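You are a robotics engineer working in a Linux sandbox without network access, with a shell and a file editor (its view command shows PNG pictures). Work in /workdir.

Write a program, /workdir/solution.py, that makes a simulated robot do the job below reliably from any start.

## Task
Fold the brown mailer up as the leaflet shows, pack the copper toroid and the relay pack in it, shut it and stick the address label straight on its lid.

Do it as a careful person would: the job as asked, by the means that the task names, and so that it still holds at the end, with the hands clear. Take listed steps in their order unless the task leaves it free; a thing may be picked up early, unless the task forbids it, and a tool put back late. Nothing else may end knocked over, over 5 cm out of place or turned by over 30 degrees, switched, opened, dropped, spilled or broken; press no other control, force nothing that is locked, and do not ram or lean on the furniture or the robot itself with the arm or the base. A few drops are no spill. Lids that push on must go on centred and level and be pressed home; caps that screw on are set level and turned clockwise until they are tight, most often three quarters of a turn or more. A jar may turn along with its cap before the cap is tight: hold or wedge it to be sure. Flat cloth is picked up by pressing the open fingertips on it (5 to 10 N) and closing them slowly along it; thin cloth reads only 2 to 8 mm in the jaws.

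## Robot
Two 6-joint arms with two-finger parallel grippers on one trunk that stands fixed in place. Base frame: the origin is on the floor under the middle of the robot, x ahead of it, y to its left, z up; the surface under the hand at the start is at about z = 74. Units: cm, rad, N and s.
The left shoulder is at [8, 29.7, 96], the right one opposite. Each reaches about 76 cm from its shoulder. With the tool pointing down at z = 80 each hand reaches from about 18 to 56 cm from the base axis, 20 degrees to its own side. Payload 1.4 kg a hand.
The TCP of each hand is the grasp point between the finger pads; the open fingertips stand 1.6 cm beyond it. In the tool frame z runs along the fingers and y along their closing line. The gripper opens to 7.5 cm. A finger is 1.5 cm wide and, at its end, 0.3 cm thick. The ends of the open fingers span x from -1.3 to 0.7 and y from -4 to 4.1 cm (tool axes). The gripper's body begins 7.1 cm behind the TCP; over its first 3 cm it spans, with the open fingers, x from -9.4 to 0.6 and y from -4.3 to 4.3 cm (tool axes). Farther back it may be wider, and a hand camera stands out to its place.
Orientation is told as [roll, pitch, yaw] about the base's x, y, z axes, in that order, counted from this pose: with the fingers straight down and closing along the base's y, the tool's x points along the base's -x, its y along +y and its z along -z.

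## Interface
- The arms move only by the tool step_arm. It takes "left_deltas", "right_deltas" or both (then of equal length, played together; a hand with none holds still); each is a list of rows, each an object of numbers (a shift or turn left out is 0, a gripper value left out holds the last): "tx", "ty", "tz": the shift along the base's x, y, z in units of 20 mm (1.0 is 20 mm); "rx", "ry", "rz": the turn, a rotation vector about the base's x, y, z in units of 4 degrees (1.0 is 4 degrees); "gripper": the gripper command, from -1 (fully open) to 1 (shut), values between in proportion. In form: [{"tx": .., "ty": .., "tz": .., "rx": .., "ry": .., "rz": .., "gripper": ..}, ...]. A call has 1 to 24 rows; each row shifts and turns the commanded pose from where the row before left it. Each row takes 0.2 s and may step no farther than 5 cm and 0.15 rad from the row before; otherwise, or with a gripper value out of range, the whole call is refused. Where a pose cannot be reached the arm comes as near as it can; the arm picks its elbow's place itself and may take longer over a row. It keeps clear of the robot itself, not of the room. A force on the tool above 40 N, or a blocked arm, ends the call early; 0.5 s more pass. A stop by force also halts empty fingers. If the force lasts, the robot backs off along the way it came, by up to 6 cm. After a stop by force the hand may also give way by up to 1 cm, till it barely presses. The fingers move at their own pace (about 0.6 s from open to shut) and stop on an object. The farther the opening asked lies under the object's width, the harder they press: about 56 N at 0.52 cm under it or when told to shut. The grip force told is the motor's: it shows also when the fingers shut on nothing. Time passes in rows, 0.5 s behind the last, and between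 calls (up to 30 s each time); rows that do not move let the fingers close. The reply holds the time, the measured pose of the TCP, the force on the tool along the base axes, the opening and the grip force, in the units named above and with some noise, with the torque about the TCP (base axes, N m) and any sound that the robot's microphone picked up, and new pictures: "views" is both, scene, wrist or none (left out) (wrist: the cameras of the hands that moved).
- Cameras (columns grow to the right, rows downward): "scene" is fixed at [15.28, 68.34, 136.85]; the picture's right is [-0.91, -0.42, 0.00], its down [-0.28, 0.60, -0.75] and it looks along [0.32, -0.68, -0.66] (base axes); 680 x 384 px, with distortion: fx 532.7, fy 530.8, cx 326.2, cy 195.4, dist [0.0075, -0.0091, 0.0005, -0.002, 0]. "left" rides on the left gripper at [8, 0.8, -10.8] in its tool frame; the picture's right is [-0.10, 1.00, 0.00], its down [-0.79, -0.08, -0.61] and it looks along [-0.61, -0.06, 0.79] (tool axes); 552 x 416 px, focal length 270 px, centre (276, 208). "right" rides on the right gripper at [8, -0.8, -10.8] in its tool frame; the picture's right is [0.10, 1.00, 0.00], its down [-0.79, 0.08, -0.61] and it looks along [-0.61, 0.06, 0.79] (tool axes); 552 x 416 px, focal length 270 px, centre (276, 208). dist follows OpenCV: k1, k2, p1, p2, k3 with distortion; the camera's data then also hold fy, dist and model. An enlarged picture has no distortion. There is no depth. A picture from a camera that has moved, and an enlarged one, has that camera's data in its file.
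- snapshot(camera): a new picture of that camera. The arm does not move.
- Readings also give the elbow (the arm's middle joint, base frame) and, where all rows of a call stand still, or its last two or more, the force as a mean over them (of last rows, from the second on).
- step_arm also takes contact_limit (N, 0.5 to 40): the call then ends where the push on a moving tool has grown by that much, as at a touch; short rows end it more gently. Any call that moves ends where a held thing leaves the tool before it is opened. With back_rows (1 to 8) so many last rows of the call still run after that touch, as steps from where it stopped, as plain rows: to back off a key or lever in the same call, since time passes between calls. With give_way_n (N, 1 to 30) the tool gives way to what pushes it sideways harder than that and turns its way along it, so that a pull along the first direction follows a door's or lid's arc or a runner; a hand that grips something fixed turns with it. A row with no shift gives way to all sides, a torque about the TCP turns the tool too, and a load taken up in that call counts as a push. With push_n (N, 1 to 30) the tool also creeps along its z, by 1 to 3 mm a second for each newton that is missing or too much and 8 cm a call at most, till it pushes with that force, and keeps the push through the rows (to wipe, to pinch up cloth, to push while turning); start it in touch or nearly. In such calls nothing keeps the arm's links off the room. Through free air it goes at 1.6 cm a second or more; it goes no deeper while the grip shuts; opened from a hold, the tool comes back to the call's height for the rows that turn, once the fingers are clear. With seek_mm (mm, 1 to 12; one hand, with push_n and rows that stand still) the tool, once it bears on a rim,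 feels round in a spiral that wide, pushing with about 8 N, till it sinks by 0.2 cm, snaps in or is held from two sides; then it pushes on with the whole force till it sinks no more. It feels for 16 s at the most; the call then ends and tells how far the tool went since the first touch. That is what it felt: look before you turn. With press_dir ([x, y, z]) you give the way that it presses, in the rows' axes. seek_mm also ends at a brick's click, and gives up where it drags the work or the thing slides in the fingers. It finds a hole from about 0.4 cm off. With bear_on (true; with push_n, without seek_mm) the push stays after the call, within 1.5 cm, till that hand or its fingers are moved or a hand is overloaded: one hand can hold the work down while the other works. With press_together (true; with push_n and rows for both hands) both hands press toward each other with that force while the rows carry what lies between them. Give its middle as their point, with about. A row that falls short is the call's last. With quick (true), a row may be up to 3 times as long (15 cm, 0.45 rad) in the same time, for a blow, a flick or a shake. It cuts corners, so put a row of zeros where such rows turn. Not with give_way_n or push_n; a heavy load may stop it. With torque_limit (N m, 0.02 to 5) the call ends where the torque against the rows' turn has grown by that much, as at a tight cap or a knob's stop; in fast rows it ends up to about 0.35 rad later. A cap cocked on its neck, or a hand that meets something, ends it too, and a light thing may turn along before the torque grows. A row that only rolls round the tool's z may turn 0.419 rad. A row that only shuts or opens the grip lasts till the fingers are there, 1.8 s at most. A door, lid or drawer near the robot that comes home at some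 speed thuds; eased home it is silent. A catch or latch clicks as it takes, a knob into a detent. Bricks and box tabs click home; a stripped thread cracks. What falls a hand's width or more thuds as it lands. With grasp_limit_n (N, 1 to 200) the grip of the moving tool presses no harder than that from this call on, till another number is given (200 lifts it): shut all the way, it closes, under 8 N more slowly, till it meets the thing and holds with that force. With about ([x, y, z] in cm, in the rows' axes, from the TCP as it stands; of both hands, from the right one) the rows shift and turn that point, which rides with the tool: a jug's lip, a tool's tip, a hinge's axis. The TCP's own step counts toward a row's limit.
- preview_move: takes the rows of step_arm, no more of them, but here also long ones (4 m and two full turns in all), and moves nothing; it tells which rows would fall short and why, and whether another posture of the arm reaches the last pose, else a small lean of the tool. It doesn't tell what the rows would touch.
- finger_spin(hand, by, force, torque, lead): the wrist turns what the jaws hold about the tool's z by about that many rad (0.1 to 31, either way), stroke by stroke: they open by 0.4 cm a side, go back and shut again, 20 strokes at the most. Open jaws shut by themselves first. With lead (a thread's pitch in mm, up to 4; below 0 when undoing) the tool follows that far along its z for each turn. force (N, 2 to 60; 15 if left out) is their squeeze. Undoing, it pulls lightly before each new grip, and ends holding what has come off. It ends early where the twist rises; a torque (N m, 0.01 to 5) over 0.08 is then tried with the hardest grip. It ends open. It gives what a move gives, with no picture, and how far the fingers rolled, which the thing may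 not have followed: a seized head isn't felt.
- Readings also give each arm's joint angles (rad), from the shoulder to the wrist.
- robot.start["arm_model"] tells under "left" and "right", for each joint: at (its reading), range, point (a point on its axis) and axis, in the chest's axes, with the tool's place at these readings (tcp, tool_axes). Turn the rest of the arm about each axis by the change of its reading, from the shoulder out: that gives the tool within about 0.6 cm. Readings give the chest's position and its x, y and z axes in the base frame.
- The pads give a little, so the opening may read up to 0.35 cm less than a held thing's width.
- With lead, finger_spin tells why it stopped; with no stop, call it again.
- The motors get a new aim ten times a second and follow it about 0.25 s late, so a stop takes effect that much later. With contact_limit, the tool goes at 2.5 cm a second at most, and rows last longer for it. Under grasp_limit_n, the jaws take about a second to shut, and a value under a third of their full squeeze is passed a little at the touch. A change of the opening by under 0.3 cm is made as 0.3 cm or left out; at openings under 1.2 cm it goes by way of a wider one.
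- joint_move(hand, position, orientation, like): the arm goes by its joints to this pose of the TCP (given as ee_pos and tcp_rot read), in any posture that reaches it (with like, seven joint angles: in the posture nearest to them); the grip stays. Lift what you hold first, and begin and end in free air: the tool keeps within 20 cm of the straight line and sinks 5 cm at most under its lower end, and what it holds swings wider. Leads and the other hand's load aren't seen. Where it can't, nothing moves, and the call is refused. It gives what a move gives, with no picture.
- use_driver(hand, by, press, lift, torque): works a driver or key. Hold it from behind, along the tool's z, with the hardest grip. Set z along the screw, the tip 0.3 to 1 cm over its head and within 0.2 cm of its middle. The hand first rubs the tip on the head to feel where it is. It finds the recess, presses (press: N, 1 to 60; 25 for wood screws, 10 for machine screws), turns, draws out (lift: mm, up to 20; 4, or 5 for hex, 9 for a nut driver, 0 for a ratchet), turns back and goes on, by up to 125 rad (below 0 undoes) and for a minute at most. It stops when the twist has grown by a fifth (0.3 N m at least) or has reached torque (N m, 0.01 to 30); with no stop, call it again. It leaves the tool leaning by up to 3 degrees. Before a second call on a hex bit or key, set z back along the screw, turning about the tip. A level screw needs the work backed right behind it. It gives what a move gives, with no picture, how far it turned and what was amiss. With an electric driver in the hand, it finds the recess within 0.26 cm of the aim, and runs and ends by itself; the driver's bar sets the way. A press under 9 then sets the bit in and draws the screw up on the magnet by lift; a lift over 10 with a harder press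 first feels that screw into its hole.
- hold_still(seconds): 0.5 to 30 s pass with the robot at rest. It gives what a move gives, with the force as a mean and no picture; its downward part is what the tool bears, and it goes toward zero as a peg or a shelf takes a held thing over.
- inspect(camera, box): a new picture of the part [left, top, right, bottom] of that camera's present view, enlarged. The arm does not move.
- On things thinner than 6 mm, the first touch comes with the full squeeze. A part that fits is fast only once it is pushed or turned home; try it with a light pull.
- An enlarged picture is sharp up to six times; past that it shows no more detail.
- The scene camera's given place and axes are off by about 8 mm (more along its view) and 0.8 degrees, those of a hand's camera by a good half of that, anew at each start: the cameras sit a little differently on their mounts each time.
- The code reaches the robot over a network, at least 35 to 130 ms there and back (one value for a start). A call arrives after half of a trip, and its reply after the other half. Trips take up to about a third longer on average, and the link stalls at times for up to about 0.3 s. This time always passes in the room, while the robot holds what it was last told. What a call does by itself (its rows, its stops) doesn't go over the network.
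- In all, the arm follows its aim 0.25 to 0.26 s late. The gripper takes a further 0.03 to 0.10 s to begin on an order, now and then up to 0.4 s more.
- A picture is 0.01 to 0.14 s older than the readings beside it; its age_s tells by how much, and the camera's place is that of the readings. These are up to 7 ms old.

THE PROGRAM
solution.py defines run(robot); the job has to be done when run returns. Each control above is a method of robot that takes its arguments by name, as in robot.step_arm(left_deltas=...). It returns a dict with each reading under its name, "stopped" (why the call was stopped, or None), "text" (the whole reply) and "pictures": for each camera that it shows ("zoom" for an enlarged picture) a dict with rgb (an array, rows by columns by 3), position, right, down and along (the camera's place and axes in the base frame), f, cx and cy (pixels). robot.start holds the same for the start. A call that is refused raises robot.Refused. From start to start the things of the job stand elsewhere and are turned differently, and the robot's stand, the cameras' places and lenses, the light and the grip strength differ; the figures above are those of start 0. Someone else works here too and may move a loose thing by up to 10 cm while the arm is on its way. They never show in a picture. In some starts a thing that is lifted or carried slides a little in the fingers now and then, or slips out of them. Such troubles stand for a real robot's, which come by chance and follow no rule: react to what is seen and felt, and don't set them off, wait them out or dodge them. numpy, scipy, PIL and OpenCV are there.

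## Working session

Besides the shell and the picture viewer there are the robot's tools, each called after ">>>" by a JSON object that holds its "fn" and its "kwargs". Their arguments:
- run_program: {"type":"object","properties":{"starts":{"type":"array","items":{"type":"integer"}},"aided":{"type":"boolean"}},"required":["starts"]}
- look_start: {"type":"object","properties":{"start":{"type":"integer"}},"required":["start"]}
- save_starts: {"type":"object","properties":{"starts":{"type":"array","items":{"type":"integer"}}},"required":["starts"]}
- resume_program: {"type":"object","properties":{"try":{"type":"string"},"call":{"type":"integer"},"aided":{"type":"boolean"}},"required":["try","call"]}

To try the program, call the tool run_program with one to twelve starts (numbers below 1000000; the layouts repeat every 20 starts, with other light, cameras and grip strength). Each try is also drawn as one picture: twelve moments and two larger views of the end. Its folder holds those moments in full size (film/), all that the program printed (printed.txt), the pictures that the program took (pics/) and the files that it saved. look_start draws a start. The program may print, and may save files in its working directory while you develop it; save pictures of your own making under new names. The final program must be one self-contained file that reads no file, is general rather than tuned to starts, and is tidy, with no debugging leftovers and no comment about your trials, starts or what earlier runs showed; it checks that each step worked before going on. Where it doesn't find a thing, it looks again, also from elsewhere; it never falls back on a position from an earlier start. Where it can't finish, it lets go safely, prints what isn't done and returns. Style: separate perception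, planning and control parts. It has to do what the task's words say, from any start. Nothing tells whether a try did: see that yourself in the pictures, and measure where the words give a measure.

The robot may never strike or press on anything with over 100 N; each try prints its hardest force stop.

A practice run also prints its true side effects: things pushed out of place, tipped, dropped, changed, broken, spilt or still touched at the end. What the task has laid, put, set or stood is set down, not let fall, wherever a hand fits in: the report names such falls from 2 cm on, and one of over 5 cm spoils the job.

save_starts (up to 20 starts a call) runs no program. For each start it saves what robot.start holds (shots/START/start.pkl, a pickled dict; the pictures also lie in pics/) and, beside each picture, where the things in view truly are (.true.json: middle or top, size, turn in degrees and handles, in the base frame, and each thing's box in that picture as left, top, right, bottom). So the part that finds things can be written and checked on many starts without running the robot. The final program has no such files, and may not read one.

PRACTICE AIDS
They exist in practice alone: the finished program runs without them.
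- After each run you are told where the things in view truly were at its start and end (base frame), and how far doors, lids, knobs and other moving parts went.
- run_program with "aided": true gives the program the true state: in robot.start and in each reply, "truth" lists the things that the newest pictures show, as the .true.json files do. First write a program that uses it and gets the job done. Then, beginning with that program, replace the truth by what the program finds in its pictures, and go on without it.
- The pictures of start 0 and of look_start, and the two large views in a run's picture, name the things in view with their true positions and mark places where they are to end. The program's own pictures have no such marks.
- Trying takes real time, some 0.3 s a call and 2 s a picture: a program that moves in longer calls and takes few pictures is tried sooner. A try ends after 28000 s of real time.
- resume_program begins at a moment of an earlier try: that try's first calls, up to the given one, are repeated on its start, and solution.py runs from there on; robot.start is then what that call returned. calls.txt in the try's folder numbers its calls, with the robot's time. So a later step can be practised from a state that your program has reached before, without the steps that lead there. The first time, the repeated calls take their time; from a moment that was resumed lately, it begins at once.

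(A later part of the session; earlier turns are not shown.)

View /workdir/v/a.jpg

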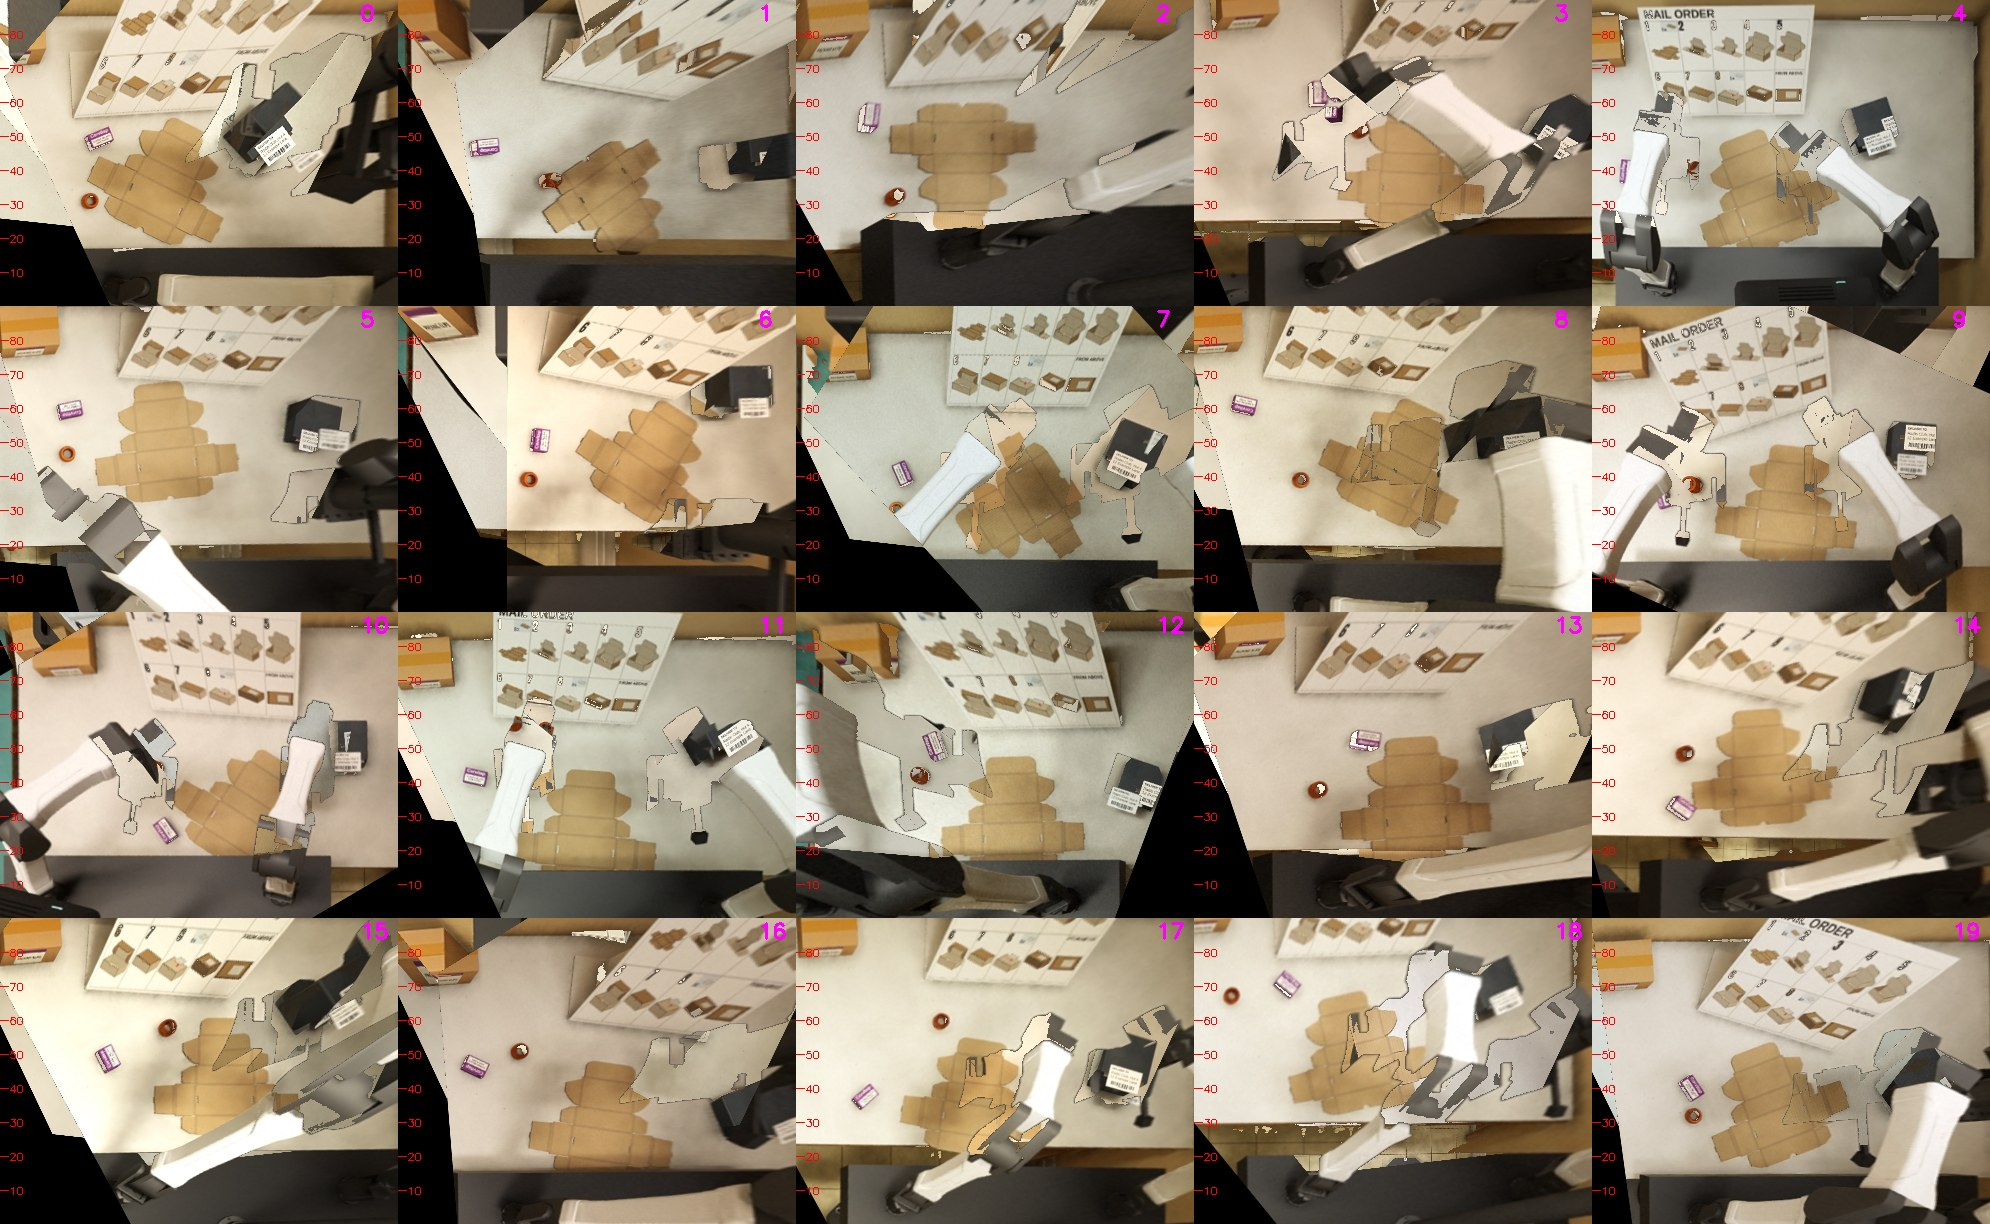

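```bash
cd /workdir && ls && wc -l src/*.py exp/*.py
```

```text
an1.py
an2.py
an3.py
build.py
calfit.py
calmodel.py
coll.pkl
collx.npy
exp
geo0.py
kp.py
lay.py
mont.py
pics
reach.py
rect.py
runs
shots
solution.py
src
start0
v
  126 src/00_head.py
   53 src/10_mailer.py
  282 src/20_belief.py
  175 src/40_control.py
   32 exp/base.py
   73 exp/dev.py
   27 exp/e1.py
   20 exp/e10.py
   20 exp/e11.py
   25 exp/e12.py
   17 exp/e13.py
   25 exp/e14.py
   22 exp/e15.py
   16 exp/e16.py
   25 exp/e17.py
   21 exp/e18.py
   23 exp/e2.py
   10 exp/e3.py
   14 exp/e4.py
   14 exp/e5.py
   18 exp/e6.py
   23 exp/e7.py
    7 exp/e8.py
   25 exp/e9.py
 1093 total
```

```bash
cd /workdir && cat src/00_head.py src/10_mailer.py
```

```text
"""Folds a roll-end mailer, packs it, shuts it and labels it. Units: cm, rad, N, s."""
import math

import cv2
import numpy as np
from scipy.optimize import least_squares
from scipy.spatial.transform import Rotation

# ---------------------------------------------------------------- geometry

X, Y, Z = np.eye(3)
TOOL_DOWN = np.diag([-1.0, 1.0, -1.0])
HANDS = ("left", "right")
rad, deg = np.radians, np.degrees


def vec(*values):
    return np.array(values, float)


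def unit(v):
    v = np.asarray(v, float)
    return v / np.linalg.norm(v)


def rot(rotvec):
    """Rotation matrix of a rotation vector."""
    return cv2.Rodrigues(np.asarray(rotvec, float))[0]


def rotvec(matrix):
    return Rotation.from_matrix(matrix).as_rotvec()


def pose(position=(0, 0, 0), rotation=np.eye(3)):
    """Homogeneous transform."""
    t = np.eye(4)
    t[:3, :3] = rotation
    t[:3, 3] = position
    return t


def inv(t):
    return pose(-t[:3, :3].T @ t[:3, 3], t[:3, :3].T)


def apply(t, points):
    return np.asarray(points, float) @ t[:3, :3].T + t[:3, 3]


def turn_about(point, turn):
    """Transform that turns by a rotation vector about a point."""
    r = rot(turn)
    return pose(point - r @ point, r)


def blend(a, b, share):
    """The pose that lies a share of the way from a to b."""
    turn = rotvec(b[:3, :3] @ a[:3, :3].T)
    return pose(a[:3, 3] + share * (b[:3, 3] - a[:3, 3]), rot(share * turn) @ a[:3, :3])


def gap(a, b):
    """Distance and angle between two poses."""
    return np.linalg.norm(a[:3, 3] - b[:3, 3]), np.linalg.norm(rotvec(a[:3, :3] @ b[:3, :3].T))


def wrap(angle):
    return (angle + math.pi) % (2 * math.pi) - math.pi


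def read_pose(reply, hand):
    angles = Rotation.from_euler("xyz", reply[hand + "_tcp_rot"])
    return pose(reply[hand + "_ee_pos"], angles.as_matrix() @ TOOL_DOWN)


class Kinematics:
    """Forward and inverse kinematics of one arm, in the base frame."""

    JOINTS = [0, 1, 3, 4, 5, 6]

    def __init__(self, start, hand):
        model = start["arm_model"][hand]
        chest = pose(start["chest position"], np.array(start["chest axes"]).T)
        pick = lambda key: np.array(model[key], float)[self.JOINTS]
        self.hand = hand
        self.rest = pick("at")
        self.limits = pick("range")
        self.points = apply(chest, pick("point"))
        self.axes = np.array([unit(chest[:3, :3] @ a) for a in pick("axis")])
        tool = Rotation.from_matrix(np.array(model["tool_axes"]).T).as_matrix()
        self.tool = chest @ pose(model["tcp"], tool)

    def angles(self, reply):
        return np.array(reply[self.hand + "_joint angles"])[self.JOINTS]

    def chain(self, q):
        """Tool pose, and a point and the axis of each joint."""
        t, points, axes = np.eye(4), [], []
        for point, axis, turn in zip(self.points, self.axes, q - self.rest):
            points.append(apply(t, point))
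            axes.append(t[:3, :3] @ axis)
            t = t @ turn_about(point, axis * turn)
        return t @ self.tool, np.array(points), np.array(axes)

    def jacobian(self, q):
        tool, points, axes = self.chain(q)
        return tool, np.vstack([np.cross(axes, tool[:3, 3] - points).T, axes.T])

    def solve(self, target, seed, steps=30):
        """Joint angles nearest to the target within the limits, and the miss in cm."""
        q = np.array(seed, float)
        weight = vec(1, 1, 1, 15, 15, 15)
        for _ in range(steps):
            tool, jac = self.jacobian(q)
            miss = weight * np.r_[target[:3, 3] - tool[:3, 3], rotvec(target[:3, :3] @ tool[:3, :3].T)]
            if np.linalg.norm(miss) < 0.01:
                break
            jac = jac * weight[:, None]
            step = np.linalg.solve(jac.T @ jac + 0.5 * np.eye(6), jac.T @ miss)
            step *= min(1.0, 0.5 / np.abs(step).max())
            q = np.clip(q + step, *self.limits.T)
        return q, np.linalg.norm(miss)

    def margin(self, q):
        return min((q - self.limits[:, 0]).min(), (self.limits[:, 1] - q).min())
# ---------------------------------------------------------------- the mailer's shape
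# Its frame: origin under the middle of the base, x to the right, y to the back, z up.

CARD = 0.15
HALF_LENGTH, HALF_WIDTH, HEIGHT = 8.83, 4.55, 5.62
SIDES = {"left": -1, "right": 1}


def _mirrored(half):
    return half + [(-u, v) for u, v in reversed(half)]


def _panels():
    """name: (parent, point on the hinge, hinge axis, outline when flat)."""
    notch = [(1.1 * math.cos(a), -10.2 + 1.1 * math.sin(a)) for a in rad([0, 25, 50, 77])]
    tuck = [(5.07 + 2.2 * math.cos(a), 21.82 + 2.2 * math.sin(a)) for a in rad([0, 22.5, 45, 67.5, 90])]
    panels = {
        "base": (None, (0, 0), X, _mirrored([(8.83, -4.55), (8.83, 4.55)])),
        "front": ("base", (0, -4.55), -X, _mirrored(notch[::-1] + [(8.6, -10.2), (8.6, -4.55)])),
        "back": ("base", (0, 4.55), X, _mirrored([(8.6, 4.55), (8.6, 10.17)])),
        "lid": ("back", (0, 10.17), X, _mirrored([(7.8, 10.17), (7.8, 18.98)])),
        "tuck": ("lid", (0, 18.88), X, _mirrored([(7.27, 18.88)] + tuck)),
    }
    ear = [(8.5, 4.9), (12.25, 4.9), (12.66, 5.3), (12.66, 8.39), (10.2, 9.85), (8.5, 9.97)]
    wing = [(7.7, 10.45), (8.6, 10.6), (9.6, 11.08), (10.64, 11.92), (11.6, 13.0), (12.44, 14.2), (12.44, 16.62),
            (7.7, 18.42)]
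    for side, s in SIDES.items():
        def add(name, parent, outline, hinge):
            points = [(s * u, v) for u, v in outline]
            panels[side + " " + name] = (parent, (s * hinge, 0), -s * Y, points[::s])
        add("outer", "base", [(8.83, -4.72), (14.52, -4.72), (14.52, 4.72), (8.83, 4.72)], 8.83)
        add("top", side + " outer", [(14.44, -4.3), (15.11, -4.3), (15.11, 4.3), (14.44, 4.3)], 14.44)
        add("inner", side + " top", [(15.11, -4.28), (20.58, -4.02), (20.58, 4.02), (15.11, 4.28)], 15.11)
        add("back ear", "back", ear, 8.5)
        add("front ear", "front", [(u, -v) for u, v in reversed(ear)], 8.5)
        add("wing", "lid", wing, 7.7)
    return {name: (parent, vec(*hinge, CARD / 2), axis, np.array([(u, v, CARD / 2) for u, v in outline]))
            for name, (parent, hinge, axis, outline) in panels.items()}


PANELS = _panels()
PANEL_NAMES = list(PANELS)
HINGES = PANEL_NAMES[1:]


def panel_poses(angles):
    """For each panel, the transform from the flat blank to its place at these hinge angles."""
    poses = {"base": np.eye(4)}
    for name in HINGES:
        parent, point, axis, _ = PANELS[name]
        angle = angles.get(name, 0.0)
        poses[name] = poses[parent] @ turn_about(point, axis * angle) if angle else poses[parent]
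    return poses
```

```bash
cd /workdir && cat src/20_belief.py
```

```text
# ---------------------------------------------------------------- perception: cameras and estimation

TABLE_Z = 74.0
TIP = 1.6  # the fingertips stand this far beyond the TCP


class Picture:
    """An undistorted picture with its pinhole model and the pose that the robot reads for it."""

    def __init__(self, data, source):
        self.source = source
        self.f, self.centre = data["f"], vec(data["cx"] - 0.5, data["cy"] - 0.5)
        self.rgb = np.ascontiguousarray(data["rgb"])
        if np.any(data.get("dist", 0)):
            matrix = lambda fy: np.array([[self.f, 0, self.centre[0]], [0, fy, self.centre[1]], [0, 0, 1]])
            self.rgb = cv2.undistort(self.rgb, matrix(data["fy"]), np.array(data["dist"]), None, matrix(self.f))
        axes = np.array([data["right"], data["down"], data["along"]]).T
        self.read = pose(data["position"], Rotation.from_matrix(axes).as_matrix())
        self.pose = self.read
        self.size = vec(*self.rgb.shape[1::-1])
        self.smooth = cv2.GaussianBlur(self.rgb.astype(np.float32), (0, 0), 0.7) + 4
        self.warmth = 1 - self.smooth[..., 2] / self.smooth[..., 0]

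    def project(self, points):
        local = apply(inv(self.pose), points)
        return local[..., :2] / np.maximum(local[..., 2:], 1e-3) * self.f + self.centre

    def rays(self, pixels):
        flat = (np.asarray(pixels, float) - self.centre) / self.f
        return np.concatenate([flat, np.ones_like(flat[..., :1])], -1) @ self.pose[:3, :3].T

    def on_level(self, pixels, height):
        """Where the rays of these pixels meet a level plane."""
        rays = self.rays(pixels)
        return self.pose[:3, 3] + rays * (height - self.pose[2, 3]) / rays[..., 2:]

    def gradients(self, points, normals):
        """How the pixel of each point moves along its normal as the point moves in the room."""
        local = apply(inv(self.pose), points)
        along = -np.sum(normals * local[:, :2], 1) / local[:, 2]
        return (np.c_[normals, along] * self.f / local[:, 2:]) @ self.pose[:3, :3].T


def sample(image, pixels, border=0.0):
    pixels = pixels.astype(np.float32)
    return cv2.remap(image, pixels[..., 0], pixels[..., 1], cv2.INTER_LINEAR, borderValue=[border] * 3)


def twisted(t, twist):
    """A pose shifted, and turned about its own origin, along the base's axes."""
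    return pose(t[:3, 3] + twist[:3], rot(twist[3:]) @ t[:3, :3])


def gravity_torques(tool, points, axes):
    """Rough torque (N m) that the links' weight puts on each joint."""
    centres = [points[0], (points[1] + points[2]) / 2, (points[2] + points[3]) / 2, points[4], points[5],
               apply(tool, [-4.4, 0, -10])]
    weights = vec(0, 1.4, 1.0, 0.45, 0.4, 0.7) * 0.0981
    return vec(*[np.cross(weights[j:] @ (np.array(centres[j:]) - points[j]), -Z) @ axes[j] for j in range(6)])


def error_basis(kinematics, q, drive):
    """Twists of the true tool against the read one, a column for each unknown of unit variance:
    joint offsets, the tool's seat, sag, play (drive: each joint's last direction) and the arm's footing."""
    tool, points, axes = kinematics.chain(q)
    joints = np.vstack([np.cross(axes, tool[:3, 3] - points).T, axes.T]) * rad(1)
    seat = np.kron(np.diag([0.4, rad(1.5)]), tool[:3, :3])
    sag = joints * gravity_torques(tool, points, axes) * vec(0, 0.1, 0.1, 1, 1, 0)
    shift = np.eye(6, 3) * 0.3
    lean = np.vstack([np.cross(np.eye(3), tool[:3, 3] - points[0]).T, np.eye(3)]) * rad(0.6)
    return np.hstack([joints * 1.5, seat, sag[:, 1:5], joints * drive * 0.15, shift, lean])


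class Belief:
    """Gaussian estimate of both arms' errors, the scene camera's error and the mailer's state."""

    SIZES = {"left": 28, "right": 28, "left jitter": 6, "right jitter": 6, "scene": 6, "box": 6,
             "hinges": len(HINGES)}
    JITTER = np.r_[[0.06] * 3, [rad(0.17)] * 3]

    def __init__(self):
        ends = np.cumsum(list(self.SIZES.values()))
        self.part = {name: np.arange(end - size, end) for (name, size), end in zip(self.SIZES.items(), ends)}
        self.mean = np.zeros(ends[-1])
        self.cov = np.eye(ends[-1])
        self.reset("scene", 0, np.r_[[0.9] * 3, [rad(0.8)] * 3])
        for hand in HANDS:
            self.hand_moved(hand)

    def reset(self, part, mean, sigma):
        index = self.part[part] if isinstance(part, str) else np.atleast_1d(part)
        self.mean[index] = mean
        self.cov[index, :] = self.cov[:, index] = 0
        self.cov[index, index] = np.square(sigma)

    def loosen(self, part, sigma):
        index = self.part[part] if isinstance(part, str) else np.atleast_1d(part)
        self.cov[index, index] += np.square(sigma)

    def hand_moved(self, hand):
        self.reset(hand + " jitter", 0, self.JITTER)

    def hinge(self, name):
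        return self.part["hinges"][HINGES.index(name)]

    def set_flat(self, position, yaw, sigma):
        self.reset("box", np.r_[position[:2], TABLE_Z, 0, 0, yaw], [sigma, sigma, 0.02, 1e-3, 1e-3, sigma / 15])
        self.reset("hinges", 0, 2e-3)

    def expect(self, name, angle, sigma):
        self.reset(self.hinge(name), rad(angle), rad(sigma))

    @property
    def box(self):
        state = self.mean[self.part["box"]]
        return pose(state[:3], rot(np.r_[state[3:5], 0]) @ rot(Z * state[5]))

    @property
    def angles(self):
        return dict(zip(HINGES, self.mean[self.part["hinges"]]))

    def arm_error(self, hand, basis):
        return basis @ self.mean[self.part[hand]] + self.mean[self.part[hand + " jitter"]]

    def place_camera(self, picture):
        """Sets the picture's true pose; returns its twist's Jacobian and the point that it turns about."""
        jacobian = np.zeros((6, len(self.mean)))
        if picture.source == "scene":
            picture.pose = twisted(picture.read, self.mean[self.part["scene"]])
            jacobian[:, self.part["scene"]] = np.eye(6)
            return jacobian, picture.pose[:3, 3]
        tool = twisted(picture.tool, self.arm_error(picture.source, picture.basis))
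        picture.pose = tool @ picture.mount
        jacobian[:, self.part[picture.source]] = picture.basis
        jacobian[:, self.part[picture.source + " jitter"]] = np.eye(6)
        return jacobian, tool[:3, 3]

    def copy(self):
        other = Belief()
        other.mean, other.cov = self.mean.copy(), self.cov.copy()
        return other


def inside_polygon(polygon, points):
    a, b = polygon[:, :2], np.roll(polygon[:, :2], -1, 0)
    x, y = points[:, :1], points[:, 1:2]
    crossing = (b[:, 0] - a[:, 0]) * (y - a[:, 1]) / (b[:, 1] - a[:, 1] + 1e-12) + a[:, 0]
    return np.sum(((a[:, 1] > y) != (b[:, 1] > y)) & (x < crossing), 1) % 2 == 1


class Outline:
    """Points along the edges of the mailer's panels."""

    def __init__(self, spacing=0.4):
        points, outward, panel = [], [], []
        for index, (_, _, _, corners) in enumerate(PANELS.values()):
            for a, b in zip(corners, np.roll(corners, -1, 0)):
                count = max(1, int(np.linalg.norm(b - a) / spacing))
                points += [a + (b - a) * (i + 0.5) / count for i in range(count)]
                outward += [np.cross(unit(b - a), Z)] * count
                panel += [index] * count
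        self.points, self.outward, self.panel = np.array(points), np.array(outward), np.array(panel)
        self.carries = np.zeros((len(PANELS), len(HINGES)))
        for index, name in enumerate(PANEL_NAMES):
            while name != "base":
                self.carries[index, HINGES.index(name)] = 1
                name = PANELS[name][0]

    @staticmethod
    def first_hit(poses, eye, targets):
        """Share of the way from the eye to each target at which a panel is met first (inf for none)."""
        nearest = np.full(len(targets), np.inf)
        for t, (_, _, _, corners) in zip(poses, PANELS.values()):
            back = inv(t)
            start, way = apply(back, eye), (targets - eye) @ back[:3, :3].T
            share = (CARD / 2 - start[2]) / np.where(np.abs(way[:, 2]) < 1e-9, 1e-9, way[:, 2])
            hit = (share > 0) & inside_polygon(corners, start + share[:, None] * way)
            nearest = np.where(hit, np.minimum(nearest, share), nearest)
        return nearest

    def placed(self, belief):
        box = belief.box
        local = panel_poses(belief.angles)
        poses = np.array([box @ local[name] for name in PANEL_NAMES])
        own = poses[self.panel]
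        points = np.einsum("nij,nj->ni", own[:, :3, :3], self.points) + own[:, :3, 3]
        return poses, points, np.einsum("nij,nj->ni", own[:, :3, :3], self.outward), own[:, :3, 2]

    def jacobian(self, belief, poses, chosen, points, gradients):
        """Rows for residuals with these gradients, over the mailer's part of the state."""
        rows = np.zeros((len(points), len(belief.mean)))
        rows[:, belief.part["box"]] = np.c_[gradients, np.cross(points - poses[0, :3, 3], gradients)]
        for j, name in enumerate(HINGES):
            _, pivot, axis, _ = PANELS[name]
            t = poses[j + 1]
            lever = np.cross(points - apply(t, pivot), gradients) @ (t[:3, :3] @ axis)
            rows[:, belief.hinge(name)] = lever * self.carries[self.panel[chosen], j]
        return rows


OUTLINE = Outline()


def silhouette_matches(picture, poses, points, outward, faces, reach):
    """Pairs the mailer's silhouette with steps from card to a paler ground in the picture."""
    eye = picture.pose[:3, 3]
    pixels = picture.project(points)
    tangents = picture.project(points + 0.05 * np.cross(faces, outward)) - pixels
    normals = tangents[:, ::-1] * [1, -1] / (np.linalg.norm(tangents, axis=1, keepdims=True) + 1e-9)
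    normals *= np.sign(np.sum(normals * (picture.project(points + 0.05 * outward) - pixels), 1))[:, None]
    chosen = np.flatnonzero(np.all((pixels > 3) & (pixels < picture.size - 4), 1))
    scale = picture.f / np.linalg.norm(points - eye, axis=1)
    for beyond in (0.1, 0.5):
        probes = eye + picture.rays(pixels[chosen] + normals[chosen] * beyond * scale[chosen, None])
        chosen = chosen[np.isinf(Outline.first_hit(poses, eye, probes))]
    if len(chosen) < 3:
        return chosen[:0], np.zeros((0, 2)), np.zeros((0, 2))
    pixels, normals = pixels[chosen], normals[chosen]
    steps = np.arange(-reach - 2, reach + 2.1, 0.5)
    lines = pixels[:, None] + normals[:, None] * steps[None, :, None]
    warmth = sample(picture.warmth, lines, np.nan)
    dark = sample(cv2.dilate((picture.smooth.max(2) < 75).astype(np.float32), np.ones((5, 5))), lines, 1.0) > 0
    drop = np.nan_to_num(warmth[:, :-4] - warmth[:, 4:]) * ~(dark[:, :-4] | dark[:, 4:]) * (warmth[:, 4:] < 0.3)
    steps, rows = steps[2:-2], np.arange(len(chosen))
    best = np.clip(np.argmax(drop * np.exp(-0.5 * (steps / reach) ** 2), 1), 2, len(steps) - 3)
    near = np.maximum(np.stack([drop[rows, best + k] for k in range(-2, 3)], 1), 0)
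    offsets = steps[best] + 0.5 * (near @ np.arange(-2, 3)) / (near.sum(1) + 1e-9)
    good = (drop[rows, best] > 0.07) & ~dark[:, dark.shape[1] // 2]
    return chosen[good], normals[good], (pixels + normals * offsets[:, None])[good]


def fit_mailer(belief, pictures, reaches=(30, 20, 12, 8, 5, 3, 3)):
    """Updates the belief from these pictures; returns the number of edge points that agree."""
    prior, precision = belief.mean.copy(), np.linalg.inv(belief.cov)
    for reach in reaches:
        poses, points, outward, faces = OUTLINE.placed(belief)
        rows, misses = [], []
        for picture in pictures:
            camera, pivot = belief.place_camera(picture)
            chosen, normals, targets = silhouette_matches(picture, poses, points, outward, faces, reach)
            gradients = picture.gradients(points[chosen], normals)
            rows.append(OUTLINE.jacobian(belief, poses, chosen, points[chosen], gradients)
                        - np.c_[gradients, np.cross(points[chosen] - pivot, gradients)] @ camera)
            misses.append(np.sum((targets - picture.project(points[chosen])) * normals, 1))
        rows, misses = np.vstack(rows), np.concatenate(misses)
        step, sigma = np.zeros_like(prior), max(reach / 4, 0.8)
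        for width in (reach / 2, reach / 4, reach / 5, reach / 5):
            weights = 1 / (1 + ((misses - rows @ step) / width) ** 2) / sigma ** 2
            information = precision + rows.T @ (rows * weights[:, None])
            step = np.linalg.solve(information, rows.T @ (weights * misses) + precision @ (prior - belief.mean))
        belief.mean = belief.mean + step
    belief.cov = np.linalg.inv(information)
    for picture in pictures:
        belief.place_camera(picture)
    return int(np.sum(np.abs(misses - rows @ step) < 1))


def find_fingertips(picture, mount):
    """The camera's mount, shifted so that the open fingertips lie where the picture shows them."""
    corners = np.array([[0.55, s * 3.87, TIP - 0.02] for s in (-1, 1)])
    picture.pose = mount
    bright = picture.smooth.max(2)
    found = []
    for pixel in picture.project(corners):
        radius = 0.085 * picture.f
        left, top = np.maximum(pixel - radius, 0).astype(int)
        patch = bright[top:int(pixel[1] + radius), left:int(pixel[0] + radius)]
        level = (np.percentile(patch, 3) + np.percentile(patch, 60)) / 2
        _, labels = cv2.connectedComponents((patch < level).astype(np.uint8))
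        counts = np.bincount(labels[-1])[1:]
        if not counts.any():
            return None
        rows, columns = np.nonzero(labels == 1 + np.argmax(counts))
        end = rows < rows.min() + 0.005 * picture.f
        found.append(vec(left + columns[end].mean(), top + rows.min() - 0.5))

    def misses(shift):
        picture.pose = pose(shift) @ mount
        return np.r_[(picture.project(corners) - found).ravel(), shift]

    fit = least_squares(misses, np.zeros(3))
    return pose(fit.x) @ mount if np.linalg.norm(fit.x) < 1.5 and np.abs(fit.fun[:4]).max() < 0.015 * picture.f else None
```

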